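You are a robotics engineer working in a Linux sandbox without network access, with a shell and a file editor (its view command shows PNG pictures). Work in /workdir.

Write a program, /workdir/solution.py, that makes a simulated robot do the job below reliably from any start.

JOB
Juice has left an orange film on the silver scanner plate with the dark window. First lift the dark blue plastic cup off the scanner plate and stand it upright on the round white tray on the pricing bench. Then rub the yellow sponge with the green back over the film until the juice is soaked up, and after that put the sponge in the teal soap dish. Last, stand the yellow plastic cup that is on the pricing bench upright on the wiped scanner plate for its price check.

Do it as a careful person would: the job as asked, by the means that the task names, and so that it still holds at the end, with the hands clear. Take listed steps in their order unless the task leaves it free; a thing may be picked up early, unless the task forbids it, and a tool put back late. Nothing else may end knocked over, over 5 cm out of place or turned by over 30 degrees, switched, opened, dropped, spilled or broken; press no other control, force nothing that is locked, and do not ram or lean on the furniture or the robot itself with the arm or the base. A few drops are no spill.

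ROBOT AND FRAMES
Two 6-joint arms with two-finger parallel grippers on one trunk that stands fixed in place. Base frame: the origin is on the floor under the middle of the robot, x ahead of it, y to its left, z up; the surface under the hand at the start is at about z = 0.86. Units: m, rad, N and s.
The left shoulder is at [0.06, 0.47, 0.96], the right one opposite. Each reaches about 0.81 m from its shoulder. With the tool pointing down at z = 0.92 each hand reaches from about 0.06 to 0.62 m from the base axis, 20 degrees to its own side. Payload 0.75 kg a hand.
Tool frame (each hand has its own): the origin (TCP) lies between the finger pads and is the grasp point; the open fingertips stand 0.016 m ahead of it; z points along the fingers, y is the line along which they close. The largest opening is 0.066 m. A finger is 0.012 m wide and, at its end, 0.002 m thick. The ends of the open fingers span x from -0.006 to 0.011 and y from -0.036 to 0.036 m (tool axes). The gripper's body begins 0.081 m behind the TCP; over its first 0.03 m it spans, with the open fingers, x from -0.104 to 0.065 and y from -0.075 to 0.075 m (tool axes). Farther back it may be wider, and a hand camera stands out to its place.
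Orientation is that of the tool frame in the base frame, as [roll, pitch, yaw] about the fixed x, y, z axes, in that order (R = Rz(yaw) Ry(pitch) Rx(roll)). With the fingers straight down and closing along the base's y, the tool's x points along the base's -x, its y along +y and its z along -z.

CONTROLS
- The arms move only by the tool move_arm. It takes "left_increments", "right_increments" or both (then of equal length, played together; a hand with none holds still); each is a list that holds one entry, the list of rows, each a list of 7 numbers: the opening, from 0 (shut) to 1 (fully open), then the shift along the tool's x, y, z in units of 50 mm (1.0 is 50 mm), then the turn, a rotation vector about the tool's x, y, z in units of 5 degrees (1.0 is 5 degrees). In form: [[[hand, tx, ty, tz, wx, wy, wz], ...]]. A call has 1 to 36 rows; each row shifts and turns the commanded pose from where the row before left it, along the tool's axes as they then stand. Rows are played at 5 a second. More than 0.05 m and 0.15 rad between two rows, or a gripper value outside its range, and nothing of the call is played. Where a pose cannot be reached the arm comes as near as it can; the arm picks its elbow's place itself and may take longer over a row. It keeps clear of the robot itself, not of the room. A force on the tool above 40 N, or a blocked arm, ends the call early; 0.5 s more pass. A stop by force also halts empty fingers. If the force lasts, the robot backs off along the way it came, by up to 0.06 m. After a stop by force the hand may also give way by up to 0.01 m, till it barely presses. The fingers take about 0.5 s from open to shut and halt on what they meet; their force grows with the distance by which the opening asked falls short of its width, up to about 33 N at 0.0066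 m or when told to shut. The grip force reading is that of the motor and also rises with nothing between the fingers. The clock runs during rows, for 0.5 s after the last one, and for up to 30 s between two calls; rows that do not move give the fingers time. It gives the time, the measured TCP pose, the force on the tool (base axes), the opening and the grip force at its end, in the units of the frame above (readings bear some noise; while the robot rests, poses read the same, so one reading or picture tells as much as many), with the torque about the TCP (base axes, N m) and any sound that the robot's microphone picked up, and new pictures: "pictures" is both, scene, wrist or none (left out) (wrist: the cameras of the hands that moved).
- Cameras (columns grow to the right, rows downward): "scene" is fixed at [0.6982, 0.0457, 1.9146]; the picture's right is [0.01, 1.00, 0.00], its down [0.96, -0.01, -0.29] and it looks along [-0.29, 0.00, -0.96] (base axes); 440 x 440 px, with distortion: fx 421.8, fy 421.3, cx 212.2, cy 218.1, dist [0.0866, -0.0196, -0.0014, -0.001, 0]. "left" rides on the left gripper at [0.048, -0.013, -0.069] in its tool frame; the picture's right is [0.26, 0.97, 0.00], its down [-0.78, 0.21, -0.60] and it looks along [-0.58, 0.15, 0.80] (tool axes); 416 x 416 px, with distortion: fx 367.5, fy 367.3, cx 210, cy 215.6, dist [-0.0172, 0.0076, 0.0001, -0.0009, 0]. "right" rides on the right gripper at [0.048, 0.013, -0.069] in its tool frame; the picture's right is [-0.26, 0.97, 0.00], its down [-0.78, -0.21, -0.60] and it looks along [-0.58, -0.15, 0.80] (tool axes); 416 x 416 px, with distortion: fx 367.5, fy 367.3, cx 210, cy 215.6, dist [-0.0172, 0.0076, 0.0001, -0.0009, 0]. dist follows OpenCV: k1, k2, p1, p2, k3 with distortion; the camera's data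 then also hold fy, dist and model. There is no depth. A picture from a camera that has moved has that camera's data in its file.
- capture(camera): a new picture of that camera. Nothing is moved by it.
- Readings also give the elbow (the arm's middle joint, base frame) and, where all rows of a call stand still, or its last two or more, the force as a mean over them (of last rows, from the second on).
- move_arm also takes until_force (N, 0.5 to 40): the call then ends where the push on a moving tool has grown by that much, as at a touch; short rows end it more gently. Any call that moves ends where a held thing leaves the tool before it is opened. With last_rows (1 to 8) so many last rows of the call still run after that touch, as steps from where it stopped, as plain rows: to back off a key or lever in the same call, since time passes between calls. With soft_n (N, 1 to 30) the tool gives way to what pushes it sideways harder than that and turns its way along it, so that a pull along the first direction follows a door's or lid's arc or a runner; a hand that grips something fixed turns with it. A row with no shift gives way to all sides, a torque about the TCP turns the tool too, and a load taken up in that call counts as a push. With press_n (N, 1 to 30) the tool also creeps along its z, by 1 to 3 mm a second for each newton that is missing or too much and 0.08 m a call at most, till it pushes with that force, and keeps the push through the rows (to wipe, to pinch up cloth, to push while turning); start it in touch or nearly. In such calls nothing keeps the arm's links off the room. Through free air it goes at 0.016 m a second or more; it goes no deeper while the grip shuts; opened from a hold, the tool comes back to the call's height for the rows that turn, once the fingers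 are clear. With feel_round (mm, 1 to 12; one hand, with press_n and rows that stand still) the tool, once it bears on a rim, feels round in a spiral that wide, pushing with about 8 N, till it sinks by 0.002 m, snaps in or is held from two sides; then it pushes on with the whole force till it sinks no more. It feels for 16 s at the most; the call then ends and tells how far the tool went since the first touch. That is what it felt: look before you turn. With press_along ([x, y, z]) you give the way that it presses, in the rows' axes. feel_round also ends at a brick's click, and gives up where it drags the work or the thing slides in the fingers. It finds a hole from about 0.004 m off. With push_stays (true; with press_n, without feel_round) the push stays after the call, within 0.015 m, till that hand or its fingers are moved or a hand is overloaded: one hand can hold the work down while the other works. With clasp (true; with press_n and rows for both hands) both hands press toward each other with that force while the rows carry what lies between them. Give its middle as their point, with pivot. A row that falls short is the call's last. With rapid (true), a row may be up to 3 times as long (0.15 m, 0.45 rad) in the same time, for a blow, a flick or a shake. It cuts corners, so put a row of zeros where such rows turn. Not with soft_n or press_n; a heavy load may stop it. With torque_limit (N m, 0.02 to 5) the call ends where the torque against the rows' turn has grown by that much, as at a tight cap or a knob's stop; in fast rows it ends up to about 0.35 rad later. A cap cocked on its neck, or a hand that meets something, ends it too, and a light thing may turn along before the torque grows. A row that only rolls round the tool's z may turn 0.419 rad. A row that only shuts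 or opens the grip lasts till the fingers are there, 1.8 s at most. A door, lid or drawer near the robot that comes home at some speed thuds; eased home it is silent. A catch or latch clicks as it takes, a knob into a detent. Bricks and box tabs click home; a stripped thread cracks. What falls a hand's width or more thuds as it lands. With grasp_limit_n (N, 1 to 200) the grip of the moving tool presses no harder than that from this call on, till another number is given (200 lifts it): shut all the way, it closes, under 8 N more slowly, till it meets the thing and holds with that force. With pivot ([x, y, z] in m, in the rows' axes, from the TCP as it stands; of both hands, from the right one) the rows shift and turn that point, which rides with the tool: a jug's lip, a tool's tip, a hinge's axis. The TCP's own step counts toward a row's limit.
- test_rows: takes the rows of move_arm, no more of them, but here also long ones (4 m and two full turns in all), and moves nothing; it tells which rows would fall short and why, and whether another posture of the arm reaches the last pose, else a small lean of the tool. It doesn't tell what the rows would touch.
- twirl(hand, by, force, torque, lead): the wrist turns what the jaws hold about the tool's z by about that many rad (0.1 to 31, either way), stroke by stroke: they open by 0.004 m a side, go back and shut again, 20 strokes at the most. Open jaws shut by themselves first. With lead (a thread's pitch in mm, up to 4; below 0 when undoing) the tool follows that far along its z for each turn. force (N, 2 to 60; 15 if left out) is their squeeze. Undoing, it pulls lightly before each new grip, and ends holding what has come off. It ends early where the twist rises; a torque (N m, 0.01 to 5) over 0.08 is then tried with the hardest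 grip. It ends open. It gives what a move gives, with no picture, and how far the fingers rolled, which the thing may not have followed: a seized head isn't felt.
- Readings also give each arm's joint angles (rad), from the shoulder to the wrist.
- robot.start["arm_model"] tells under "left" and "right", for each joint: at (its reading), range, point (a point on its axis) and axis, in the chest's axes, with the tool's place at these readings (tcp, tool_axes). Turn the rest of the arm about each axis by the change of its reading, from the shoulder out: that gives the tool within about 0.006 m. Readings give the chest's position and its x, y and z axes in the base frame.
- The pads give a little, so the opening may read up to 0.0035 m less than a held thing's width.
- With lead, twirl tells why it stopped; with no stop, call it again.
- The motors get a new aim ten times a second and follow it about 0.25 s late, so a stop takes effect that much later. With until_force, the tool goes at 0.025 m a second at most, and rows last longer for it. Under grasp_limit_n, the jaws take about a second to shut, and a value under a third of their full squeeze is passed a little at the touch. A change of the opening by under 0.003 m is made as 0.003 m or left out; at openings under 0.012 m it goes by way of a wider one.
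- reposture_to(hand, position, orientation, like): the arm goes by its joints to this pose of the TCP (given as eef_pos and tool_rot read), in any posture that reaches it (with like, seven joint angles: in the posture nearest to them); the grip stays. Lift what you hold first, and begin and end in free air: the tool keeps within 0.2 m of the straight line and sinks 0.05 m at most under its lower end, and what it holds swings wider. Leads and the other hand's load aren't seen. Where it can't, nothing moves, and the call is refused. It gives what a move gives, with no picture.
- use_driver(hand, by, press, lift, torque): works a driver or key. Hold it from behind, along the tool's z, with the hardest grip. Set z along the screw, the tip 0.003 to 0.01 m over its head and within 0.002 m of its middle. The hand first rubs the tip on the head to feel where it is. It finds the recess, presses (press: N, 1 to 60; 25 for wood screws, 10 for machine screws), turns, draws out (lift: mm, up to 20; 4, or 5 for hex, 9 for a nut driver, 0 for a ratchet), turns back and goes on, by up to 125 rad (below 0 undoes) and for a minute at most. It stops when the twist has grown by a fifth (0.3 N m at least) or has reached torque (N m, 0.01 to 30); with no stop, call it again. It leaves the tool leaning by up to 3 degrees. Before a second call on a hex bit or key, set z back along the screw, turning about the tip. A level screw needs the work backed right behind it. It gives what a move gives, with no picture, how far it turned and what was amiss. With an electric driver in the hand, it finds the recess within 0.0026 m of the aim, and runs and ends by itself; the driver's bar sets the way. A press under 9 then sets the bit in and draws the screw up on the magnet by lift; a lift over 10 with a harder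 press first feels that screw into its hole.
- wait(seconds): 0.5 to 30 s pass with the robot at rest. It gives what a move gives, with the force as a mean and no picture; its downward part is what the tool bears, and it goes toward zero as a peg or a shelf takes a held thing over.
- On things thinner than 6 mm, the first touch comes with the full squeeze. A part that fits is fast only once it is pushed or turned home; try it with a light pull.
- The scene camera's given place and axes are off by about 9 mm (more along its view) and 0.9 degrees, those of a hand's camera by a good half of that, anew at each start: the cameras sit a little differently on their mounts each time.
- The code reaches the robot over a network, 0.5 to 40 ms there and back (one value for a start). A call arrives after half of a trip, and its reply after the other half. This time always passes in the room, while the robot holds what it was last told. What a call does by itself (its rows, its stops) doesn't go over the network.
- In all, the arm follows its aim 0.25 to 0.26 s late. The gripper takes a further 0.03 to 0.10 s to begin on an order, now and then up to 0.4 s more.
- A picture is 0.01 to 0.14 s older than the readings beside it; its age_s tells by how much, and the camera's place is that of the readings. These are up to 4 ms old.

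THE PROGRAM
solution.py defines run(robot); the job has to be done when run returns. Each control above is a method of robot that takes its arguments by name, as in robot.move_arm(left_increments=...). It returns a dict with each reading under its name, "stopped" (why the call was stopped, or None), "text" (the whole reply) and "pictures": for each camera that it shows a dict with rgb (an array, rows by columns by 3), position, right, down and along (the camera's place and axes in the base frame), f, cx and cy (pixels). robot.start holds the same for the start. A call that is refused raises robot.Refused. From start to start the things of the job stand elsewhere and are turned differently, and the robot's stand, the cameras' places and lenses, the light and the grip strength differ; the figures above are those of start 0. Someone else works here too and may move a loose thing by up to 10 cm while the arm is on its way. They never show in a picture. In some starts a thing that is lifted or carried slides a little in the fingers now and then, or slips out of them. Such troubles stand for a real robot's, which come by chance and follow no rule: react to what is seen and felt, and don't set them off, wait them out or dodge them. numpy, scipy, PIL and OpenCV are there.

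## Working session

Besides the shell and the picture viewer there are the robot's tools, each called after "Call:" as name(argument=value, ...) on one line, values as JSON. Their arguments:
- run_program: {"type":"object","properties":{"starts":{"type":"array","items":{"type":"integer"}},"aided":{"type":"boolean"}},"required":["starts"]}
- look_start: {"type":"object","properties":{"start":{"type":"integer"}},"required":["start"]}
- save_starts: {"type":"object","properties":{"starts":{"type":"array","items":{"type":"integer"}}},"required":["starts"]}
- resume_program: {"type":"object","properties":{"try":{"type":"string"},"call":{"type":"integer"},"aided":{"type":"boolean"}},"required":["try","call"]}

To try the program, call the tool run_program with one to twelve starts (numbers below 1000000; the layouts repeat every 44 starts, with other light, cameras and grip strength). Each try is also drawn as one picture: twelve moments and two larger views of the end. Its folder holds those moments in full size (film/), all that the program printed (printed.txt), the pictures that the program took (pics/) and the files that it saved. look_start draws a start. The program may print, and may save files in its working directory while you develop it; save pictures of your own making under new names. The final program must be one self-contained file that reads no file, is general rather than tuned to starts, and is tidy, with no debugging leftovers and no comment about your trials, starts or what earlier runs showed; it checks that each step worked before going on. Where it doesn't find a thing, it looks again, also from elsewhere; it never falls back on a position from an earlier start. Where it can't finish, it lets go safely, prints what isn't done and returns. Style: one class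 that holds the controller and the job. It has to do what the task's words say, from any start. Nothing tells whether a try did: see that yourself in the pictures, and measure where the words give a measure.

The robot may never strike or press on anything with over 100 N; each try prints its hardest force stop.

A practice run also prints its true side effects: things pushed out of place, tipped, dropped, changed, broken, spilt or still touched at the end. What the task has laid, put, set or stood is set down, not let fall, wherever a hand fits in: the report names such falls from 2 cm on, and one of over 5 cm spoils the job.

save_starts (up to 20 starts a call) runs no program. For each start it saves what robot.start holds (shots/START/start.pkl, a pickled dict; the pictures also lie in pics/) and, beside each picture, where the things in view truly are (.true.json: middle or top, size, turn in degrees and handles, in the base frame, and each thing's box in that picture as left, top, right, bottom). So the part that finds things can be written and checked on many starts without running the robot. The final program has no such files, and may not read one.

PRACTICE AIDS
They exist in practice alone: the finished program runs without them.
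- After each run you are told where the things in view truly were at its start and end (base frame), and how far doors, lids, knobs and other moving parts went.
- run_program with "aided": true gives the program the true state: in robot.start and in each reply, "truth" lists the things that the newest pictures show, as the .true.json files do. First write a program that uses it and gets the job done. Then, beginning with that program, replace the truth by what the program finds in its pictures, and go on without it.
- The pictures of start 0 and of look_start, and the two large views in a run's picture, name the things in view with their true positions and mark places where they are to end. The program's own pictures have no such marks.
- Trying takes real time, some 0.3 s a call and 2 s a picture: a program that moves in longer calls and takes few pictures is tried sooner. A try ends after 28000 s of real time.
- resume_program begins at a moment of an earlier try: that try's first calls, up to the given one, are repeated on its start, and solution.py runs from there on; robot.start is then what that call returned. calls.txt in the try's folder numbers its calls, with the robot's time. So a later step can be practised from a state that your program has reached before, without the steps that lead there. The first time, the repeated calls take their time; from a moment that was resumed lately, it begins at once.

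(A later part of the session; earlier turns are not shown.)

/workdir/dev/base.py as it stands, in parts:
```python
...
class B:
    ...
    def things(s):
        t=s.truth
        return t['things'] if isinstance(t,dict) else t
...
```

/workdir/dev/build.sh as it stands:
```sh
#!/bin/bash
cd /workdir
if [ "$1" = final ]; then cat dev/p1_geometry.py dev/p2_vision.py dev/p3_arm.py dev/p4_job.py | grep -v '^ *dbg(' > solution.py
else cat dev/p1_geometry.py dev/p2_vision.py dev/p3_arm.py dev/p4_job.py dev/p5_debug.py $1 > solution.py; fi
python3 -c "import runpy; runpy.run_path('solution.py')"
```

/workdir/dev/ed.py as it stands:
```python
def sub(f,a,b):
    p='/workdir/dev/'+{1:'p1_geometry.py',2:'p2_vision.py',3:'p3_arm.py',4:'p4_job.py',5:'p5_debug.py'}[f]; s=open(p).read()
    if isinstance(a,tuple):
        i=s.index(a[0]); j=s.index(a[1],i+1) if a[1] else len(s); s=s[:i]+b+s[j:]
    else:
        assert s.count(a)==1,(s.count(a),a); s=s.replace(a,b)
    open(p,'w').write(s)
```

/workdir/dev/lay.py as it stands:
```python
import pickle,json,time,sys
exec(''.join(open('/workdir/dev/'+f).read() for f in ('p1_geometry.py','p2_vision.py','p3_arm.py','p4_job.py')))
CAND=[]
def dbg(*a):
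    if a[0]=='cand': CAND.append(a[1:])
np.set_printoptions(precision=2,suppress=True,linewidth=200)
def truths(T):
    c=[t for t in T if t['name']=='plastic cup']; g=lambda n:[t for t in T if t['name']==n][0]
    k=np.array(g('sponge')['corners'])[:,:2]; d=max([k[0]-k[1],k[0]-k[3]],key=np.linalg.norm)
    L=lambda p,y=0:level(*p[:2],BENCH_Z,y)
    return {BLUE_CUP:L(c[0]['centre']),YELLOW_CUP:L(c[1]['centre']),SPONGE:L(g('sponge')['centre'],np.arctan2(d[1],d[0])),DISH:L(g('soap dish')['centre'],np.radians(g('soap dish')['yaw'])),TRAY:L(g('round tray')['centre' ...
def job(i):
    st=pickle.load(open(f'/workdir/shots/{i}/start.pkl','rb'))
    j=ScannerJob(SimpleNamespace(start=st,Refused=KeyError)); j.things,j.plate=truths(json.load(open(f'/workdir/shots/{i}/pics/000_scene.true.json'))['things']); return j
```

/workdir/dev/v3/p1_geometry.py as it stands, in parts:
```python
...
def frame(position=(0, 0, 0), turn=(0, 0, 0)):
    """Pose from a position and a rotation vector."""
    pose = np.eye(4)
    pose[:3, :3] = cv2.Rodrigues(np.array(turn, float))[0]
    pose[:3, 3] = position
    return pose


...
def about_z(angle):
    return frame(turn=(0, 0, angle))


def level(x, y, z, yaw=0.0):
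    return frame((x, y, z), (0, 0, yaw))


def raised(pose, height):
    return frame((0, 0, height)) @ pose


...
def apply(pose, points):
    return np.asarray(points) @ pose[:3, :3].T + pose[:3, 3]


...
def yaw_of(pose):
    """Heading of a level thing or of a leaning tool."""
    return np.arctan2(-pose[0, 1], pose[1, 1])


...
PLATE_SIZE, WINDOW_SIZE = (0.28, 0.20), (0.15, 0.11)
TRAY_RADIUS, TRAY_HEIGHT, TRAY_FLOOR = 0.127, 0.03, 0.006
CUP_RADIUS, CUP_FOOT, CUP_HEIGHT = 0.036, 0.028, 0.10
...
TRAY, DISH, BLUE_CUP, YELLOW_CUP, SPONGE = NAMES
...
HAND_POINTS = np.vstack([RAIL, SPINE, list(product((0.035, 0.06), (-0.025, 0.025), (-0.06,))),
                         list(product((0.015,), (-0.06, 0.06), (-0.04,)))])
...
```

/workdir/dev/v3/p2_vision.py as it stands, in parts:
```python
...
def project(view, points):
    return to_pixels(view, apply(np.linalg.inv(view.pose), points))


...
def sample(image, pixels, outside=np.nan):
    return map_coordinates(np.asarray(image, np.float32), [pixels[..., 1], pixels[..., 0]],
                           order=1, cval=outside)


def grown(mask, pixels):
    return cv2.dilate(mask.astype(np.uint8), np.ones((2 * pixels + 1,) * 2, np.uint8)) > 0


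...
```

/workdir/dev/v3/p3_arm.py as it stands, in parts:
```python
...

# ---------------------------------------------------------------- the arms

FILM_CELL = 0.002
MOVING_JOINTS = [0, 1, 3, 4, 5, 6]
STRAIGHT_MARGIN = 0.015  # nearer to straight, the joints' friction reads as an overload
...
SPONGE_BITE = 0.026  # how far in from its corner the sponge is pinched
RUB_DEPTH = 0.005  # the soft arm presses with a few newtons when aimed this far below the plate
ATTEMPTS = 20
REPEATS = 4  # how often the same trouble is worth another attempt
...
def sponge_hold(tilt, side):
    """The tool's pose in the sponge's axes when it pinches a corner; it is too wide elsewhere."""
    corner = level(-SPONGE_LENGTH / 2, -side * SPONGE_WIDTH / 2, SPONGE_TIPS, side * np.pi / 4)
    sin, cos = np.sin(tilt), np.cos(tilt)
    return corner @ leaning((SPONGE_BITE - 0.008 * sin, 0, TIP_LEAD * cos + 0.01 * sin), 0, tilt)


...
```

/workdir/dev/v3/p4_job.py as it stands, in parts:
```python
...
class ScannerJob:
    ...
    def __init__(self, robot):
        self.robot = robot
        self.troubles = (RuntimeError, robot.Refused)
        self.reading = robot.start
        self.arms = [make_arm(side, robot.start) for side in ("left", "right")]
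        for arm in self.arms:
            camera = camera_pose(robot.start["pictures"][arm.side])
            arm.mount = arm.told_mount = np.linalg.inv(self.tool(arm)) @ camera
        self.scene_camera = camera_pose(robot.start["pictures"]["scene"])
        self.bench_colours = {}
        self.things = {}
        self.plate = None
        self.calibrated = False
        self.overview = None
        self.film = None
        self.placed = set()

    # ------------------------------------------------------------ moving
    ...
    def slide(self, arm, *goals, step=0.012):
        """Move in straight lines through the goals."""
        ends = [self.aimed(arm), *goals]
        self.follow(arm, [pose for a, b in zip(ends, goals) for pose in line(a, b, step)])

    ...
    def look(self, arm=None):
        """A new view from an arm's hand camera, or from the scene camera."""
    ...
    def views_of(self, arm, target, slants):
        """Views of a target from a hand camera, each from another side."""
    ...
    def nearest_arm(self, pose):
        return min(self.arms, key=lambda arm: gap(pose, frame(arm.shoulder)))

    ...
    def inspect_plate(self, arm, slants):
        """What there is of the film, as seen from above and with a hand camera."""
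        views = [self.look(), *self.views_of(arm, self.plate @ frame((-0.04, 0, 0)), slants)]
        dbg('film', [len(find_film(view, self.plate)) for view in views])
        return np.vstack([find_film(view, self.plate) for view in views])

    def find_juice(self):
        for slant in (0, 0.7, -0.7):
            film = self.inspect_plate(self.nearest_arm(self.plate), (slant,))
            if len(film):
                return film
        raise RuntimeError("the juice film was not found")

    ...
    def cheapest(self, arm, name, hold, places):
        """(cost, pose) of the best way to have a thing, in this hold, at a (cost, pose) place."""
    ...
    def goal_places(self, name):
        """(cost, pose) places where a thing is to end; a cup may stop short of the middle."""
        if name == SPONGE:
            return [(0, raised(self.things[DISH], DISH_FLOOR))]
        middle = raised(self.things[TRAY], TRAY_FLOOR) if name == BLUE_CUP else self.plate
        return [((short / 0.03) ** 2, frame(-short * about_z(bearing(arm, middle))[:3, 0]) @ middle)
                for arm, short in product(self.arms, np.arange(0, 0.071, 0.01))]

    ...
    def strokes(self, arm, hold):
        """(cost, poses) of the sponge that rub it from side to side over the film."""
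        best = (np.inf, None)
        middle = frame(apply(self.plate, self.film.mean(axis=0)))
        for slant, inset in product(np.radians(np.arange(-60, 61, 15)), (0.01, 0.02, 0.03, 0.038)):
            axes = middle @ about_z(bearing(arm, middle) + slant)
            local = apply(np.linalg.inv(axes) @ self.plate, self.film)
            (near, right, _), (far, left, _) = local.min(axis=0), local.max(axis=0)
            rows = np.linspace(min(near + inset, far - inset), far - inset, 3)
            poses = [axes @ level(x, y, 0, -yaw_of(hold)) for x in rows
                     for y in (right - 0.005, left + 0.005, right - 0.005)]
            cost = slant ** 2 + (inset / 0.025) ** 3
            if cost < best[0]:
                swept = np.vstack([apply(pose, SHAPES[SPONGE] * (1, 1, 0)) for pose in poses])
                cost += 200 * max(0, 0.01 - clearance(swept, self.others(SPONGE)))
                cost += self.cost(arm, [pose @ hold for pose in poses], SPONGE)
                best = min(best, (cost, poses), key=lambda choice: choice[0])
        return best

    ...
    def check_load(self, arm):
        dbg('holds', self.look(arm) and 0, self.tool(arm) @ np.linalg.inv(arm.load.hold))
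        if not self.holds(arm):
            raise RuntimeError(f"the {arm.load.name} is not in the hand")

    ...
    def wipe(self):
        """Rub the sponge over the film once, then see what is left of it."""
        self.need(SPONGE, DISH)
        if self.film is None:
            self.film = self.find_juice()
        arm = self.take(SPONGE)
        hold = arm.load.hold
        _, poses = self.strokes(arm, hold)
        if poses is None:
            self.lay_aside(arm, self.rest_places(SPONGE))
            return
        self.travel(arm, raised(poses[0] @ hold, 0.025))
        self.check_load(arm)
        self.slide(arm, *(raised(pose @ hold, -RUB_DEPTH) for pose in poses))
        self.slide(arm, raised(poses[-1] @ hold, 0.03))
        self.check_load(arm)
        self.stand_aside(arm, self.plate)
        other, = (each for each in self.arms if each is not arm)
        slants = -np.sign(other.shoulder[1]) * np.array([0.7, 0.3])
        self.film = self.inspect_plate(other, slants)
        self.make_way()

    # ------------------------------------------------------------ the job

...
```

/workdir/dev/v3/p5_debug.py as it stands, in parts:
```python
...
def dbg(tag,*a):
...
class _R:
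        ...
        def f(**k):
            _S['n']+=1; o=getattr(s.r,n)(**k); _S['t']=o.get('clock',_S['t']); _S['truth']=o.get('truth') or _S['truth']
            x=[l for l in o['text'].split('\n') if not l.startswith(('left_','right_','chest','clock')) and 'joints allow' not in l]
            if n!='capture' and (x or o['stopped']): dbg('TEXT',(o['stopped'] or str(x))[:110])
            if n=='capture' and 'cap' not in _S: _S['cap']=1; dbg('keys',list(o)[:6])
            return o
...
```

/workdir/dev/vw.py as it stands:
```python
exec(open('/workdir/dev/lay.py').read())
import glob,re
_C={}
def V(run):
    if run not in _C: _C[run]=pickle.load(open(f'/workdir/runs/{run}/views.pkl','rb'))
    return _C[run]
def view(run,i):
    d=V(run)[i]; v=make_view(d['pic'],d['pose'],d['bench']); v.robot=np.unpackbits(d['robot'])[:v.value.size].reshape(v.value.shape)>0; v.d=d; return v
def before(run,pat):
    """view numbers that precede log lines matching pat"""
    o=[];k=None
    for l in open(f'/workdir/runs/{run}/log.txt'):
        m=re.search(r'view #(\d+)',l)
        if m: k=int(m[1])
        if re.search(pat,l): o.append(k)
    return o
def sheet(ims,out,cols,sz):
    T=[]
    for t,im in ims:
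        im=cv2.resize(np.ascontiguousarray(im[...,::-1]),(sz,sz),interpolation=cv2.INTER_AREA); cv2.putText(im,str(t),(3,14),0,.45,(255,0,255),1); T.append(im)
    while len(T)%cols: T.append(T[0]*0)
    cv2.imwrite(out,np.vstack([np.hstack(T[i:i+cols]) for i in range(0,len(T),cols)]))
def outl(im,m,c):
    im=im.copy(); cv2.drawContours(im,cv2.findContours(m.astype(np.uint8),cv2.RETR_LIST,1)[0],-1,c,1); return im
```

```bash
cd /workdir; cat dev/ed.py; cat > /tmp/e.py <<'EOF'
exec(open('dev/ed.py').read())
s=open('dev/p3_arm.py').read()
a=s.index('\n\n# ---------------------------------------------------------------- the arms')
open('dev/p3_arm.py','w').write(s[a:].replace('FILM_CELL = 0.002\n',''))
open('dev/p2_vision.py','a').write('''

def find_film(views, plate):
    """Points of the plate, in its axes, that are orange; a reflection is so in one view only."""
    x, y = np.mgrid[-0.135:0.135:FILM_CELL, -0.095:0.095:FILM_CELL]
    cells = np.stack([x, y, np.zeros(x.shape)], -1)
    seen, orange = [], []
    for view in views:
        pixels = project(view, apply(plate, cells))
        red, green, blue = np.moveaxis(view.rgb, -1, 0)
        tinted = (red > 0.56) & (red - blue > 0.13) & (green - blue > 0.045) & (red - green > 0.04)
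        seen.append(sample(view.robot | grown(view.coloured, 3), pixels, outside=1) < 0.1)
        orange.append(seen[-1] & (sample(tinted, pixels, outside=0) > 0.5))
    votes = np.sum([grown(mask, 2) for mask in orange], axis=0)
    film = np.any(orange, axis=0) & (votes >= np.minimum(np.sum(seen, axis=0), 2))
    labels = cv2.connectedComponents(film.astype(np.uint8))[1]
    return cells[film & (np.bincount(labels.ravel()) > 4)[labels]]
''')
sub(1,'TRAY_RADIUS, TRAY_HEIGHT, TRAY_FLOOR =','FILM_CELL = 0.002\nTRAY_RADIUS, TRAY_HEIGHT, TRAY_FLOOR =')
sub(3,'RUB_DEPTH = 0.005  # the soft arm presses with a few newtons when aimed this far below the plate\n',
 'RUB_DEPTHS = (0.005, 0.008, 0.01, 0.011)  # aimed so far below the plate, the soft arm presses lightly\n'
 'SPECK_AREA = 0.0001  # an orange spot under this size that outlasts the deepest rub is a glint\n')
sub(4,'''        self.film = None
''','''        self.film = None
        self.rubs = 0
''')
sub(4,'''        dbg('film', [len(find_film(view, self.plate)) for view in views])
        return np.vstack([find_film(view, self.plate) for view in views])
''','''        dbg('film', [len(find_film([view], self.plate)) for view in views], len(find_film(views, self.plate)))
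        return find_film(views, self.plate)
''')
sub(4,'''        for slant in (0, 0.7, -0.7):
            film = self.inspect_plate(self.nearest_arm(self.plate), (slant,))
''','''        for slants in ((0.3, -0.3), (0.7, 0, -0.7)):
            film = self.inspect_plate(self.nearest_arm(self.plate), slants)
''')
sub(4,'''        for slant, inset in product(np.radians(np.arange(-60, 61, 15)), (0.01, 0.02, 0.03, 0.038)):
''','''        slants, insets = np.radians(np.arange(-60, 61, 15)), (-0.015, 0.01, 0.02, 0.03, 0.038)
        for slant, inset in product(slants, insets):
''')
sub(4,'''            rows = np.linspace(min(near + inset, far - inset), far - inset, 3)
            poses = [axes @ level(x, y, 0, -yaw_of(hold)) for x in rows
                     for y in (right - 0.005, left + 0.005, right - 0.005)]
''','''            near, far = min(near + inset, far - inset), far - inset
            right, left = min(right - 0.005, -0.025), max(left + 0.005, 0.025)
            rows = np.linspace(near, far, max(3, int((far - near) / 0.025) + 2))
            poses = [axes @ level(x, y, 0, -yaw_of(hold)) for x in rows for y in (right, left, right)]
''')
sub(4,'''        self.slide(arm, *(raised(pose @ hold, -RUB_DEPTH) for pose in poses))
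        self.slide(arm, raised(poses[-1] @ hold, 0.03))
        self.check_load(arm)
''','''        depth = max(RUB_DEPTHS[:self.rubs + 1])
        self.slide(arm, *(raised(pose @ hold, -depth) for pose in poses))
        self.slide(arm, raised(poses[-1] @ hold, 0.03))
        self.check_load(arm)
        self.rubs += 1
''')
sub(4,'''        self.film = self.inspect_plate(other, slants)
''','''        self.film = self.inspect_plate(other, slants)
        if depth == RUB_DEPTHS[-1] and len(self.film) * FILM_CELL ** 2 < SPECK_AREA:
            self.film = self.film[:0]
''')
EOF
python3 /tmp/e.py && dev/build.sh && cat > /tmp/filmchk4.py <<'EOF'
exec(open('/workdir/dev/vw.py').read())
import os
runs=sorted(os.path.basename(p) for t in ('018','023','025') for p in glob.glob(f'/workdir/runs/{t}_start*'))
for run in runs:
    ks=before(run,r' film '); row=[]
    for n,k in enumerate(ks):
        vs=[view(run,i) for i in range(k-(2 if n else 1),k+1)]; P=vs[0].d['plate']
        row.append(([len(find_film([v],P)) for v in vs],len(find_film(vs,P))))
    print(run[4:],*row); _C.clear()
EOF
python3 /tmp/filmchk4.py
```

```text
def sub(f,a,b):
    p='/workdir/dev/'+{1:'p1_geometry.py',2:'p2_vision.py',3:'p3_arm.py',4:'p4_job.py',5:'p5_debug.py'}[f]; s=open(p).read()
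    if isinstance(a,tuple):
        i=s.index(a[0]); j=s.index(a[1],i+1) if a[1] else len(s); s=s[:i]+b+s[j:]
    else:
        assert s.count(a)==1,(s.count(a),a); s=s.replace(a,b)
    open(p,'w').write(s)
start0 ([572, 899], 692) ([0, 0, 0], 0)
start1 ([158, 1103], 237) ([0, 0, 0], 0)
start12 ([775, 793], 824) ([0, 0, 0], 0)
start28 ([589, 779], 702) ([0, 0, 0], 0)
start6 ([671, 779], 755) ([0, 0, 0], 0)
start63 ([879, 1221], 1015) ([0, 0, 0], 0)
start13 ([130, 777], 273) ([0, 0, 0], 0)
start15 ([589, 793], 695) ([0, 0, 0], 0)
start16 ([573, 774], 721) ([0, 0, 0], 0)
start17 ([497, 765], 597) ([0, 0, 0], 0)
start18 ([647, 780], 728) ([0, 0, 0], 0)
start21 ([611, 777], 683) ([0, 0, 0], 0)
start22 ([707, 906], 824) ([0, 0, 0], 0)
start25 ([598, 788], 685) ([0, 0, 0], 0)
start27 ([619, 775], 715) ([0, 0, 0], 0)
start29 ([453, 790], 593) ([0, 0, 0], 0)
start30 ([384, 800], 520) ([0, 0, 0], 0)
start32 ([227, 780], 341) ([0, 0, 0], 0)
start111 ([615, 788], 736) ([50, 67, 63], 74) ([0, 5, 6], 7)
start114 ([47, 791], 111) ([0, 0, 0], 0)
start119 ([656, 782], 740) ([0, 0, 0], 0)
start140 ([1685, 1993], 1904) ([0, 0, 0], 0)
start182 ([751, 784], 788) ([0, 0, 0], 0)
start33 ([654, 772], 722) ([0, 0, 0], 0)
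start34 ([580, 776], 656) ([0, 12, 0], 0)
start36 ([607, 782], 715) ([0, 0, 0], 0)
start38 ([417, 787], 565) ([0, 0, 0], 0)
start39 ([755, 874], 845) ([0, 0, 0], 0)
```

```bash
cd /workdir; cat > /tmp/e.py <<'EOF'
exec(open('dev/ed.py').read())
sub(2,'''def find_film(views, plate):
    """Points of the plate, in its axes, that are orange; a reflection is so in one view only."""
''','''def find_film(overhead, close_views, plate):
    """Points of the plate, in its axes, that are orange.

    A reflection is orange from one side only, so two views have to agree where two are close.
    """
''')
sub(2,'    for view in views:\n','    for view in [overhead, *close_views]:\n')
sub(2,'np.sum(seen, axis=0)','np.sum(seen[1:], axis=0)')
sub(4,('        views = [self.look(), *self.views_of(arm, self.plate @','\n    def find_juice'),'''        overhead = self.look()
        close_views = list(self.views_of(arm, self.plate @ frame((-0.04, 0, 0)), slants))
        dbg('film', [len(find_film(view, [], self.plate)) for view in [overhead, *close_views]], len(find_film(overhead, close_views, self.plate)))
        return find_film(overhead, close_views, self.plate)
''')
EOF
python3 /tmp/e.py && dev/build.sh; cat dev/plans.py
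```

```text
exec(open('/workdir/dev/lay.py').read())
from multiprocessing import Pool
def one(i):
    j=job(i); pic=j.reading['pictures']['scene']; j.overview=make_view(pic,camera_pose(pic),measure_bench_colour(pic))
    j.overview.saturation[:]=0; j.overview.value[:]=1
    j.film=np.array([(-.06+.03*np.cos(a),.015+.035*np.sin(a),0) for a in np.arange(0,6.3,.3)]); o=f'{i}'
    for n in(BLUE_CUP,SPONGE,YELLOW_CUP):
        t=time.time()
        if j.in_the_way(n):
            busy=[j.plate,*j.others(YELLOW_CUP).values()]; places=[(sum((0.2/gap(s,p))**4 for p in busy),s) for s in j.free_spots(YELLOW_CUP)]
            c,a,h,p=j.plan_grasp(YELLOW_CUP,places); j.things[YELLOW_CUP]=j.cheapest(a,YELLOW_CUP,h,places)[1]; o+=f' ASIDE {c:.1f} {j.things[YELLOW_CUP][:2,3]}'
        c,a,h,p=j.plan_grasp(n,j.goal_places(n)); o+=f' {a.side[0]}{np.degrees(np.arccos(-h[2,2])):.0f}:{c:.0f}'
        if time.time()-t>8: o+=f'({time.time()-t:.0f}s)'
        j.things[n]=j.goal_places(n)[0][1]
    return o
with Pool(4) as P: print(' | '.join(P.map(one,range(40))))
```

Call:
run_program(starts=[111,34,140,23,67,1], aided=true)

```text
start 111: the program ran to its end; ended at 531 s after 206 calls; force stops 0; side effects: none; picture: runs/026_start111/film.png
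truly, at the start (base frame, m): plastic cup middle [0.56, -0.11, 0.912], turned -90.0 degrees; round tray middle [0.344, -0.429, 0.876], turned -97.0 degrees; sponge middle [0.402, -0.047, 0.876]; soap dish middle [0.324, 0.112, 0.872], turned -172.0 degrees; plastic cup middle [0.549, 0.236, 0.91], turned -59.0 degrees; scanner plate top [0.66, -0.05, 0.862], turned -90.0 degrees
truly, at the end (base frame, m): plastic cup middle [0.361, -0.431, 0.913], turned -99.0 degrees; round tray middle [0.344, -0.429, 0.876], turned -97.0 degrees; sponge middle [0.327, 0.109, 0.892]; soap dish middle [0.323, 0.105, 0.872], turned -175.0 degrees; plastic cup middle [0.621, -0.016, 0.912], turned 0.0 degrees; scanner plate top [0.66, -0.05, 0.862], turned -90.0 degrees; promotion sticker middle [0.538, -0.615, 0.861], turned -94.0 degrees; backing card middle [0.54, -0.58, 0.86], turned -94.0 degrees; promotion sticker middle [0.542, -0.545, 0.861], turned -94.0 degrees
truly, parts that move: print key slides from 0 (shut) to 3 (open) mm: -0 at the start, -0 to -0 on the way, -0 at the end; printer lid turns from 0 (shut) to 95 (open) degrees: -0 at the start, -0 to -0 on the way, -0 at the end; clear key slides from 0 (shut) to 3 (open) mm: -0 at the start, -0 to -0 on the way, -0 at the end; price checker switch turns from -12 (shut) to 12 (open) degrees: 12 at the start, 12 to 12 on the way, 12 at the end; barcode scanner trigger turns from 0 (shut) to 12 (open) degrees: -0 at the start, -0 to -0 on the way, -0 at the end

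start 34: the program ran to its end; ended at 318 s after 149 calls; force stops 0; side effects: none; picture: runs/026_start34/film.png
truly, at the start (base frame, m): plastic cup middle [0.56, 0.09, 0.912], turned -90.0 degrees; round tray middle [0.336, -0.155, 0.876], turned -15.0 degrees; sponge middle [0.348, 0.188, 0.876]; soap dish middle [0.409, 0.382, 0.872], turned -22.0 degrees; plastic cup middle [0.704, 0.363, 0.91], turned -76.0 degrees; scanner plate top [0.66, 0.15, 0.862], turned -90.0 degrees; tea towel middle [0.593, -0.7, 0.863], its own corners [[0.473, -0.863, 0.861], [0.478, -0.861, 0.863], [0.477, -0.855, 0.864], [0.477, -0.85, 0.866]], 27% lying open; promotion sticker middle [0.537, -0.415, 0.861], turned -94.0 degrees; backing card middle [0.54, -0.38, 0.86], turned -94.0 degrees; promotion sticker middle [0.542, -0.345, 0.861], turned -94.0 degrees; delivery docket middle [0.7, -0.38, 0.86], turned -86.0 degrees
truly, at the end (base frame, m): plastic cup middle [0.331, -0.153, 0.913], turned -95.0 degrees; round tray middle [0.336, -0.155, 0.876], turned -15.0 degrees; sponge middle [0.409, 0.381, 0.89]; soap dish middle [0.409, 0.382, 0.872], turned -22.0 degrees; plastic cup middle [0.659, 0.147, 0.912], turned -70.0 degrees; scanner plate top [0.66, 0.15, 0.862], turned -90.0 degrees; tea towel middle [0.593, -0.7, 0.863], its own corners [[0.473, -0.863, 0.861], [0.478, -0.861, 0.863], [0.477, -0.855, 0.864], [0.477, -0.85, 0.866]], 27% lying open
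truly, parts that move: barcode scanner trigger turns from 0 (shut) to 12 (open) degrees: -0 at the start, -0 to -0 on the way, -0 at the end; price checker switch turns from -12 (shut) to 12 (open) degrees: 12 at the start, 12 to 12 on the way, 12 at the end; print key slides from 0 (shut) to 3 (open) mm: -0 at the start, -0 to -0 on the way, -0 at the end; printer lid turns from 0 (shut) to 95 (open) degrees: -0 at the start, -0 to -0 on the way, -0 at the end; clear key slides from 0 (shut) to 3 (open) mm: -0 at the start, -0 to -0 on the way, -0 at the end

start 140: the program ran to its end; ended at 346 s after 149 calls; force stops 0; side effects: none; picture: runs/026_start140/film.png
truly, at the start (base frame, m): plastic cup middle [0.566, 0.101, 0.912], turned -61.0 degrees; round tray middle [0.326, -0.251, 0.876], turned -107.0 degrees; sponge middle [0.249, 0.064, 0.876]; soap dish middle [0.332, 0.287, 0.872], turned 63.0 degrees; plastic cup middle [0.558, 0.318, 0.91], turned -134.0 degrees; scanner plate top [0.66, 0.15, 0.862], turned -90.0 degrees; promotion sticker middle [0.542, -0.345, 0.861], turned -94.0 degrees
truly, at the end (base frame, m): plastic cup middle [0.299, -0.24, 0.913], turned -165.0 degrees; round tray middle [0.326, -0.251, 0.876], turned -107.0 degrees; sponge middle [0.333, 0.288, 0.89]; soap dish middle [0.332, 0.287, 0.872], turned 63.0 degrees; plastic cup middle [0.672, 0.144, 0.912], turned -113.0 degrees; tea towel middle [0.593, -0.7, 0.863], its own corners [[0.473, -0.863, 0.861], [0.478, -0.861, 0.863], [0.477, -0.855, 0.864], [0.477, -0.85, 0.866]], 27% lying open
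truly, parts that move: barcode scanner trigger turns from 0 (shut) to 12 (open) degrees: -0 at the start, -0 to -0 on the way, -0 at the end; price checker switch turns from -12 (shut) to 12 (open) degrees: 12 at the start, 12 to 12 on the way, 12 at the end; clear key slides from 0 (shut) to 3 (open) mm: -0 at the start, -0 to -0 on the way, -0 at the end; print key slides from 0 (shut) to 3 (open) mm: -0 at the start, -0 to -0 on the way, -0 at the end; printer lid turns from 0 (shut) to 95 (open) degrees: -0 at the start, -0 to -0 on the way, -0 at the end

start 23: the program ran to its end; ended at 387 s after 159 calls; force stops 0; side effects: none; picture: runs/026_start23/film.png
truly, at the start (base frame, m): plastic cup middle [0.56, -0.11, 0.912], turned -90.0 degrees; round tray middle [0.344, -0.429, 0.876], turned -97.0 degrees; sponge middle [0.402, -0.047, 0.876]; soap dish middle [0.324, 0.112, 0.872], turned -172.0 degrees; plastic cup middle [0.549, 0.236, 0.91], turned -59.0 degrees; scanner plate top [0.66, -0.05, 0.862], turned -90.0 degrees; promotion sticker middle [0.542, -0.545, 0.861], turned -94.0 degrees
truly, at the end (base frame, m): plastic cup middle [0.356, -0.428, 0.913], turned -96.0 degrees; round tray middle [0.344, -0.429, 0.876], turned -97.0 degrees; sponge middle [0.318, 0.099, 0.891]; soap dish middle [0.318, 0.099, 0.872], turned -172.0 degrees; plastic cup middle [0.628, -0.024, 0.912], turned 20.0 degrees; scanner plate top [0.66, -0.05, 0.862], turned -90.0 degrees; promotion sticker middle [0.538, -0.615, 0.861], turned -94.0 degrees; backing card middle [0.54, -0.58, 0.86], turned -94.0 degrees; promotion sticker middle [0.542, -0.545, 0.861], turned -94.0 degrees
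truly, parts that move: print key slides from 0 (shut) to 3 (open) mm: -0 at the start, -0 to -0 on the way, -0 at the end; printer lid turns from 0 (shut) to 95 (open) degrees: -0 at the start, -0 to -0 on the way, -0 at the end; clear key slides from 0 (shut) to 3 (open) mm: -0 at the start, -0 to -0 on the way, -0 at the end; price checker switch turns from -12 (shut) to 12 (open) degrees: 12 at the start, 12 to 12 on the way, 12 at the end; barcode scanner trigger turns from 0 (shut) to 12 (open) degrees: -0 at the start, -0 to -0 on the way, -0 at the end

start 67: the program ran to its end; ended at 379 s after 157 calls; force stops 0; side effects: none; picture: runs/026_start67/film.png
truly, at the start (base frame, m): plastic cup middle [0.56, -0.11, 0.912], turned -90.0 degrees; round tray middle [0.344, -0.429, 0.876], turned -97.0 degrees; sponge middle [0.402, -0.047, 0.876]; soap dish middle [0.324, 0.112, 0.872], turned -172.0 degrees; plastic cup middle [0.549, 0.236, 0.91], turned -59.0 degrees; scanner plate top [0.66, -0.05, 0.862], turned -90.0 degrees; promotion sticker middle [0.537, -0.615, 0.861], turned -94.0 degrees; backing card middle [0.54, -0.58, 0.86], turned -94.0 degrees; promotion sticker middle [0.542, -0.545, 0.861], turned -94.0 degrees; tea towel middle [0.593, -0.9, 0.863], its own corners [[0.473, -1.063, 0.861], [0.478, -1.061, 0.863], [0.477, -1.055, 0.864], [0.477, -1.05, 0.866]], 27% lying open
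truly, at the end (base frame, m): plastic cup middle [0.356, -0.42, 0.913], turned -94.0 degrees; round tray middle [0.344, -0.429, 0.876], turned -97.0 degrees; sponge middle [0.326, 0.114, 0.891]; soap dish middle [0.324, 0.112, 0.872], turned -172.0 degrees; plastic cup middle [0.626, -0.029, 0.912], turned 11.0 degrees; scanner plate top [0.66, -0.05, 0.862], turned -90.0 degrees; promotion sticker middle [0.537, -0.615, 0.861], turned -94.0 degrees; backing card middle [0.54, -0.58, 0.86], turned -94.0 degrees; promotion sticker middle [0.542, -0.545, 0.861], turned -94.0 degrees
truly, parts that move: print key slides from 0 (shut) to 3 (open) mm: -0 at the start, -0 to -0 on the way, -0 at the end; printer lid turns from 0 (shut) to 95 (open) degrees: -0 at the start, -0 to -0 on the way, -0 at the end; clear key slides from 0 (shut) to 3 (open) mm: -0 at the start, -0 to -0 on the way, -0 at the end; price checker switch turns from -12 (shut) to 12 (open) degrees: 12 at the start, 12 to 12 on the way, 12 at the end; barcode scanner trigger turns from 0 (shut) to 12 (open) degrees: -0 at the start, -0 to -0 on the way, -0 at the end

start 1: the program ran to its end; ended at 353 s after 154 calls; force stops 0; side effects: none; picture: runs/026_start1/film.png
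truly, at the start (base frame, m): plastic cup middle [0.555, -0.016, 0.912], turned -91.0 degrees; round tray middle [0.325, -0.292, 0.876], turned 17.0 degrees; sponge middle [0.321, 0.027, 0.876]; soap dish middle [0.41, 0.239, 0.872], turned -98.0 degrees; plastic cup middle [0.547, 0.273, 0.91], turned 56.0 degrees; scanner plate top [0.66, 0.05, 0.862], turned -90.0 degrees
truly, at the end (base frame, m): plastic cup middle [0.335, -0.293, 0.913], turned -106.0 degrees; round tray middle [0.325, -0.292, 0.876], turned 17.0 degrees; sponge middle [0.41, 0.239, 0.891]; soap dish middle [0.41, 0.239, 0.872], turned -98.0 degrees; plastic cup middle [0.639, 0.07, 0.912], turned 1.0 degrees; scanner plate top [0.66, 0.05, 0.862], turned -90.0 degrees; promotion sticker middle [0.537, -0.515, 0.861], turned -94.0 degrees; backing card middle [0.54, -0.48, 0.86], turned -94.0 degrees; tea towel middle [0.593, -0.8, 0.863], its own corners [[0.473, -0.963, 0.861], [0.478, -0.961, 0.863], [0.477, -0.955, 0.864], [0.477, -0.95, 0.866]], 27% lying open; promotion sticker middle [0.542, -0.445, 0.861], turned -94.0 degrees
truly, parts that move: price checker switch turns from -12 (shut) to 12 (open) degrees: 12 at the start, 12 to 12 on the way, 12 at the end; print key slides from 0 (shut) to 3 (open) mm: -0 at the start, -0 to -0 on the way, -0 at the end; printer lid turns from 0 (shut) to 95 (open) degrees: -0 at the start, -0 to -0 on the way, -0 at the end; clear key slides from 0 (shut) to 3 (open) mm: -0 at the start, -0 to -0 on the way, -0 at the end; barcode scanner trigger turns from 0 (shut) to 12 (open) degrees: -0 at the start, -0 to -0 on the way, -0 at the end
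```

```bash
cd /workdir; for d in runs/026_start*; do echo == $d; grep -E ' film |TROUBLE|DONE|TEXT' $d/log.txt | cut -c1-140; done; echo; awk '$1>=76 && $1<=176' runs/026_start111/log.txt | grep -vE 'follow l|view #[0-9]+ left' | cut -c1-150
```

```text
== runs/026_start1
77 182s film [0 790 793] 802
108 256s film [0 0 0] 0
154 354s DONE 
== runs/026_start111
78 178s film [617 774 778] 804
111 278s film [79 106 101] 110
127 327s film [0 19 24] 27
144 376s film [0 18 24] 24
161 426s film [0 17 18] 24
206 531s DONE 
== runs/026_start140
79 190s film [730 784 775] 809
106 256s film [0 0 0] 0
149 346s DONE 
== runs/026_start23
78 178s film [559 765 778] 785
111 278s film [0 0 0] 0
159 387s DONE 
== runs/026_start34
79 173s film [582 769 773] 805
106 234s film [0 12 0] 0
149 318s DONE 
== runs/026_start67
77 171s film [484 776 779] 817
110 270s film [0 0 0] 0
157 379s DONE 

76 177s follow r 17 (405 -73 1049 y20) e[1.6 -0.9 -0.7] r0.2 F[-9 -12 -6] w65.9/0
78 178s view #24 right 
78 178s film [617 774 778] 804
80 191s follow r 57 (223 -673 1069 y-51) e[0.0 1.6 -0.7] r0.3 F[9 -9 4] w65.9/0
84 203s find soap dish [0.97] (322 114 860 y9)
84 203s gauge (321 114 860 y8) (322 114 860 y9)
88 228s follow r 59 (440 -123 937 y122) e[0.6 -0.8 -1.5] r0.4 F[3 1 5] w65.9/0
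89 228s view #26 right 
89 228s find sponge [0.99] (401 -39 860 y78)
90 230s follow r 5 (418 -86 916 y123) e[-1.1 -0.1 -2.4] r0.5 F[1 -1 5] w65.9/0
91 230s view #27 right 
91 230s find sponge [0.99] (402 -41 861 y78)
92 232s follow r 6 (412 -77 885 y123) e[-0.3 0.6 -2.8] r0.2 F[-3 -4 5] w65.9/0
93 232s view #28 right 
93 232s look 0
94 236s open r 0.0 (412 -76 883 y123) e[0.6 -0.1 -4.9] r0.5 F[-2 -2 3] w28.2/5
95 237s follow r 4 (413 -76 922 y123) e[0.4 -0.6 -2.3] r0.3 F[0 0 -9] w28.2/5
96 237s view #29 right sp(402 -45 917 top939 y76)
96 237s holds 0 (402 -40 895 y78)
97 244s follow r 33 (587 -78 914 y39) e[2.4 0.1 -0.4] r0.4 F[-14 -11 0] w28.2/5
98 244s view #30 right sp(620 -72 909 top930 y-8)
98 244s holds 0 (622 -64 887 y-6)
100 255s follow r 47 (602 -66 887 y39) e[0.0 0.2 2.3] r0.2 F[-4 -2 -8] w26.7/6
101 256s follow r 3 (603 -67 917 y39) e[0.3 -0.9 -2.5] r0.4 F[0 0 -9] w26.7/5
102 256s view #31 right sp(636 -60 912 top933 y-8)
102 256s holds 0 (637 -53 889 y-6)
103 262s follow r 24 (464 -284 921 y24) e[1.0 -0.1 -2.7] r0.2 F[13 9 -2] w26.7/5
104 262s view #32 scene sp(497 -286 917 top938 y-24)
111 278s film [79 106 101] 110
113 290s STEP soak up the juice
114 296s follow r 26 (579 -34 912 y41) e[0.5 1.1 -2.5] r0.3 F[-24 -19 -2] w26.7/5
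115 296s view #35 right sp(613 -27 907 top927 y-6)
115 296s holds 0 (612 -19 884 y-4)
116 303s follow r 35 (579 -34 883 y41) e[1.1 1.3 1.4] r0.3 F[14 14 -3] w26.7/5
117 305s follow r 4 (580 -37 918 y41) e[0.2 -1.5 -2.0] r0.2 F[0 0 -9] w26.7/6
118 305s view #36 right sp(613 -29 913 top934 y-6)
118 305s holds 0 (614 -22 890 y-4)
119 311s follow r 26 (465 -284 921 y24) e[1.0 -0.7 -2.4] r0.4 F[15 7 -3] w26.7/5
120 311s view #37 scene sp(497 -286 919 top939 y-24)
127 327s film [0 19 24] 27
129 338s STEP soak up the juice
130 344s follow r 26 (581 -35 911 y41) e[2.1 0.5 -3.5] r0.5 F[-24 -20 -2] w26.7/5
131 344s view #40 right sp(615 -28 907 top927 y-6)
131 344s holds 0 (614 -20 883 y-4)
133 353s follow r 35 (579 -34 884 y41) e[1.8 2.3 3.7] r0.5 F[23 20 -2] w23.5/7
134 354s follow r 4 (581 -36 918 y41) e[1.1 -0.8 -2.2] r0.2 F[-1 1 -8] w23.5/6
135 354s view #41 right sp(614 -29 914 top935 y-8)
135 354s holds 0 (614 -22 890 y-4)
136 360s follow r 26 (465 -285 921 y23) e[1.6 -1.2 -2.9] r0.5 F[15 7 -3] w23.5/6
137 360s view #42 scene sp(498 -287 918 top939 y-26)
144 376s film [0 18 24] 24
146 388s STEP soak up the juice
147 394s follow r 26 (582 -36 912 y41) e[2.4 -0.6 -3.2] r0.4 F[-24 -20 -2] w23.5/6
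148 394s view #45 right sp(615 -28 907 top928 y-8)
148 394s holds 0 (616 -21 884 y-4)
150 402s follow r 35 (581 -34 883 y41) e[3.0 1.5 4.2] r0.6 F[22 19 -1] w22.1/7
151 404s follow r 4 (582 -36 917 y41) e[2.0 -1.0 -2.8] r0.3 F[0 1 -9] w22.1/7
152 404s view #46 right sp(616 -29 914 top934 y-8)
152 404s holds 0 (616 -21 889 y-4)
153 410s follow r 26 (465 -282 921 y23) e[1.8 1.1 -2.4] r0.6 F[14 7 -2] w22.1/7
154 410s view #47 scene sp(497 -284 919 top939 y-24)
161 426s film [0 17 18] 24
163 438s STEP put the sponge in the soap dish
165 448s follow r 45 (295 94 937 y54) e[3.6 -0.4 -2.2] r0.4 F[1 3 6] w22.1/7
166 448s view #50 right sp(327 113 929 top949 y7)
166 448s holds 0 (325 116 909 y9)
167 448s view #51 scene 
167 448s find soap dish [0.9] (322 114 860 y10)
168 450s follow r 5 (294 95 905 y54) e[3.3 0.2 -3.2] r0.2 F[0 3 7] w22.1/7
169 450s view #52 right sp(326 113 897 top917 y7)
169 450s lags [-3.0] 0
171 452s open r 1.0 (295 98 910 y54) e[3.3 1.2 5.6] r0.5 F[-5 -14 -1] w65.9/0
172 454s follow r 9 (289 87 950 y53) e[3.2 -0.3 -5.7] r0.4 F[1 0 -10] w65.9/0
173 459s open r 0.0 (289 89 956 y54) e[4.1 1.2 0.2] r0.2 F[3 7 -5] w0.0/0
174 459s view #53 right sp(327 109 892 top914 y3) so(323 105 872 t0)
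174 459s release 0 0
176 474s follow r 71 (223 -669 1069 y-52) e[-3.4 3.9 -0.9] r0.1 F[7 -9 3] w65.4/0
```

```bash
cd /workdir; cat > /tmp/f5.py <<'EOF'
exec(open('/workdir/dev/vw.py').read())
run='026_start111'; ims=[]
M=pickle.load(open(f'/workdir/runs/{run}/moves.pkl','rb'))
j=job(23); arm=j.arms[1]
ks=before(run,r' film '); print(ks)
def rect(v):
    x,y=np.mgrid[-0.14:0.06:0.0005,-0.08:0.12:0.0005]
    px=project(v,apply(v.d['plate'],np.stack([x,y,0*x],-1))).astype(np.float32)
    return cv2.remap(v.d['pic']['rgb'],px[...,0],px[...,1],cv2.INTER_LINEAR)
for k in ks: ims.append((k,rect(view(run,k))))
for k in (29,30,35,45):
    d=V(run)[k]; t=[t for t in d['truth'] if t['name']=='sponge'][0]
    print(k,'tool',d['tools']['right'][:3,3]*1e3,{a:b for a,b in t.items() if a not in('name','box')})
for k in (30,35,45): ims.append((k,V(run)[k]['pic']['rgb']))
for k in ks[1:]:
    vs=[view(run,i) for i in (k-2,k-1,k)]; f=find_film(vs[0],vs[1:],vs[0].d['plate']); print(k,f.min(0)*1e3,f.max(0)*1e3,apply(vs[0].d['plate'],f.mean(0))*1e3)
sheet(ims,'/tmp/a22.png',4,330)
EOF
python3 /tmp/f5.py
```

```text
[24, 34, 39, 44, 49]
29 tool [412.95 -76.15 922.02] {'centre': [0.402, -0.045, 0.917], 'corners': [[0.445, -0.016, 0.927], [0.386, 0.008, 0.911], [0.369, -0.086, 0.928], [0.42, -0.096, 0.925]], 'top_z': 0.939}
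30 tool [587.46 -78.04 914.44] {'centre': [0.62, -0.072, 0.909], 'corners': [[0.672, -0.051, 0.902], [0.577, -0.043, 0.919], [0.572, -0.095, 0.917], [0.654, -0.112, 0.92]], 'top_z': 0.93}
35 tool [578.74 -34.48 912.33] {'centre': [0.613, -0.027, 0.907], 'corners': [[0.663, -0.005, 0.9], [0.568, 0.0, 0.917], [0.565, -0.052, 0.916], [0.647, -0.066, 0.918]], 'top_z': 0.927}
45 tool [582.11 -35.86 911.61] {'centre': [0.615, -0.028, 0.907], 'corners': [[0.666, -0.007, 0.9], [0.578, 0.002, 0.899], [0.569, -0.053, 0.917], [0.649, -0.068, 0.917]], 'top_z': 0.928}
34 [-75.  37.   0.] [-41.  57.   0.] [603.52   4.87 862.  ]
39 [-61.  45.   0.] [-43.  55.   0.] [607.31   6.76 862.  ]
44 [-61.  45.   0.] [-43.  55.   0.] [608.01   6.52 862.  ]
49 [-63.  45.   0.] [-45.  55.   0.] [605.83   7.57 862.  ]
```

View /tmp/a22.png

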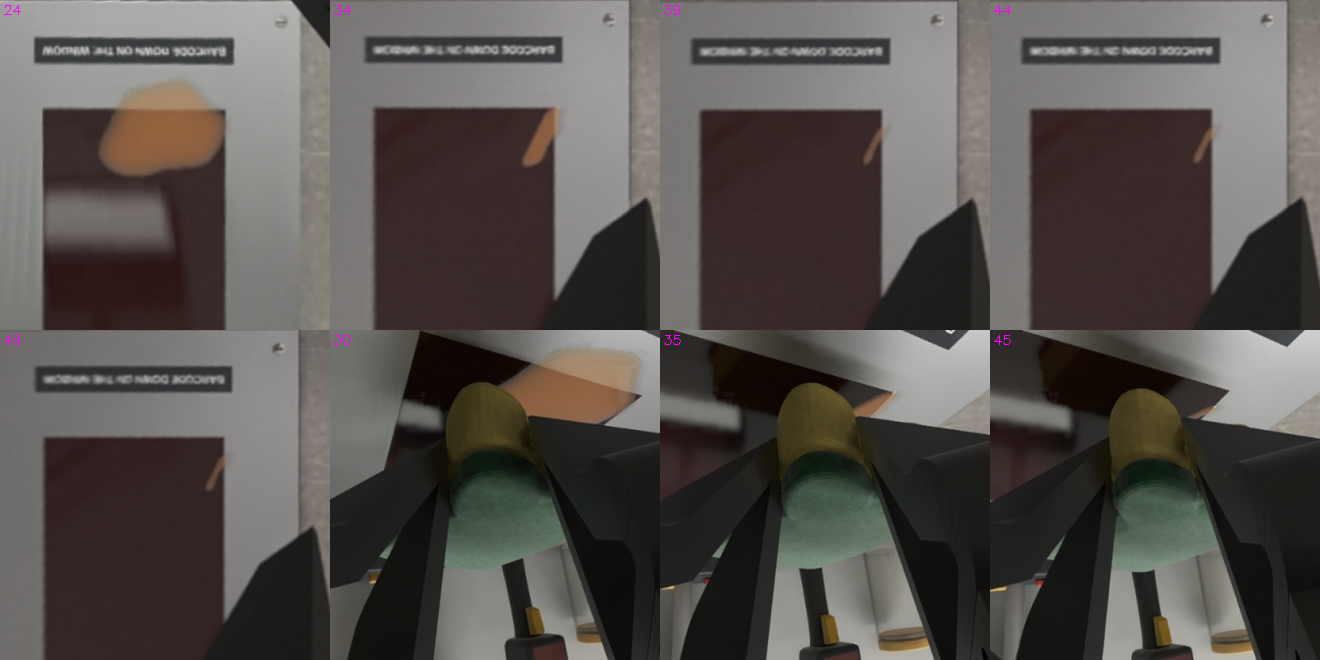

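```bash
cd /workdir; grep ' plan ' runs/026_start*/log.txt | grep sponge | awk '!s[$1]++'; cat > /tmp/f6.py <<'EOF'
exec(open('/workdir/dev/vw.py').read())
run='026_start111'; ks=before(run,r' film ')
j=job(23); d=V(run)[ks[0]]; j.plate=d['plate']; j.things=d['things']
for k in ks[:2]:
    vs=[view(run,i) for i in (k-2,k-1,k)]; j.film=find_film(vs[0],vs[1:],j.plate); P=apply(j.plate,j.film)
    for arm in j.arms:
        o=[]
        for tilt in np.radians(np.arange(25,61,5)):
          for side in (1,-1):
            hold=sponge_hold(tilt,side)
            c,p=j.cheapest(arm,SPONGE,hold,[((tilt/0.6)**3,j.things[SPONGE])])
            g=j.cheapest(arm,SPONGE,hold,j.goal_places(SPONGE))[0]
            s,poses=j.strokes(arm,hold)
            ins=np.nan if poses is None else ((P-poses[-1][:3,3])@about_z(yaw_of(poses[-1]@hold))[:3,0]).max()*1e3
            o.append('%.0f%s p%.1f g%.1f s%.1f in%.0f'%(np.degrees(tilt),'+' if side>0 else '-',c,g,s,ins))
        print(k,arm.side,' | '.join(o))
print([ (t,round(apply(sponge_hold(np.radians(t),1),HAND_POINTS)[:,2].min()*1e3)) for t in range(25,66,5)])
EOF
python3 /tmp/f6.py
```

```text
runs/026_start1/log.txt:      plan [2.16 sponge left 35 1.46 0.7]
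runs/026_start111/log.txt:      plan [2.03 sponge right 35 1.46 0.573]
runs/026_start140/log.txt:      plan [1.63 sponge left 25 0.427 1.2]
runs/026_start23/log.txt:      plan [2.02 sponge right 35 1.45 0.571]
runs/026_start34/log.txt:      plan [0.328 sponge left 15 0.105 0.223]
runs/026_start67/log.txt:      plan [2.03 sponge right 35 1.45 0.581]
24 left 25+ p0.4 g0.4 sinf innan | 25- pinf g0.1 sinf innan | 30+ p0.7 g0.4 sinf innan | 30- pinf g0.1 sinf innan | 35+ p1.5 g0.5 sinf innan | 35- pinf g0.2 sinf innan | 40+ p3.8 g0.5 s3.7 in38 | 40- pinf g0.5 s3.6 in30 | 45+ pinf g0.6 s1.1 in20 | 45- pinf g0.8 s1.0 in20 | 50+ pinf g0.6 s1.1 in20 | 50- pinf g1.1 s0.6 in10 | 55+ pinf g0.6 s2.3 in10 | 55- pinf ginf s2.3 in10 | 60+ pinf g1.1 s5.0 in10 | 60- pinf ginf s5.1 in10
24 right 25+ p0.7 g0.0 s7.3 in38 | 25- p0.4 ginf s7.6 in38 | 30+ p1.0 g0.0 s2.1 in30 | 30- p0.8 ginf s2.1 in30 | 35+ p1.5 g0.0 s0.5 in20 | 35- p1.2 ginf s0.5 in20 | 40+ p2.0 g0.1 s0.1 in10 | 40- p2.0 ginf s0.1 in10 | 45+ p2.7 g0.3 s0.2 in-15 | 45- p3.0 ginf s0.2 in-15 | 50+ p3.9 g0.8 s0.8 in10 | 50- p4.4 ginf s0.7 in10 | 55+ p6.5 g1.2 s2.2 in10 | 55- p7.2 ginf s2.2 in10 | 60+ pinf ginf s4.8 in10 | 60- pinf ginf s4.8 in-15
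34 left 25+ p0.4 g0.4 s9.9 in38 | 25- pinf g0.1 s9.9 in38 | 30+ p0.7 g0.4 s2.6 in30 | 30- pinf g0.1 s2.6 in30 | 35+ p1.5 g0.5 s0.6 in20 | 35- pinf g0.2 s0.6 in20 | 40+ p3.8 g0.5 s0.6 in10 | 40- pinf g0.5 s0.1 in10 | 45+ pinf g0.6 s0.2 in10 | 45- pinf g0.8 s0.2 in10 | 50+ pinf g0.6 s0.5 in-15 | 50- pinf g1.1 s0.5 in10 | 55+ pinf g0.6 s2.1 in10 | 55- pinf ginf s2.0 in-15 | 60+ pinf g1.1 s4.6 in-15 | 60- pinf ginf s4.7 in10
34 right 25+ p0.7 g0.0 s7.7 in38 | 25- p0.4 ginf s7.7 in38 | 30+ p1.0 g0.0 s2.1 in30 | 30- p0.8 ginf s2.1 in30 | 35+ p1.5 g0.0 s0.5 in20 | 35- p1.2 ginf s0.5 in20 | 40+ p2.0 g0.1 s0.1 in10 | 40- p2.0 ginf s0.1 in10 | 45+ p2.7 g0.3 s-0.1 in-15 | 45- p3.0 ginf s-0.1 in-15 | 50+ p3.9 g0.8 s0.3 in-15 | 50- p4.4 ginf s0.4 in-15 | 55+ p6.5 g1.2 s1.9 in-15 | 55- p7.2 ginf s1.8 in-15 | 60+ pinf ginf s4.5 in-15 | 60- pinf ginf s4.6 in10
[(25, 57), (30, 50), (35, 43), (40, 35), (45, 27), (50, 20), (55, 12), (60, 4), (65, -4)]
```

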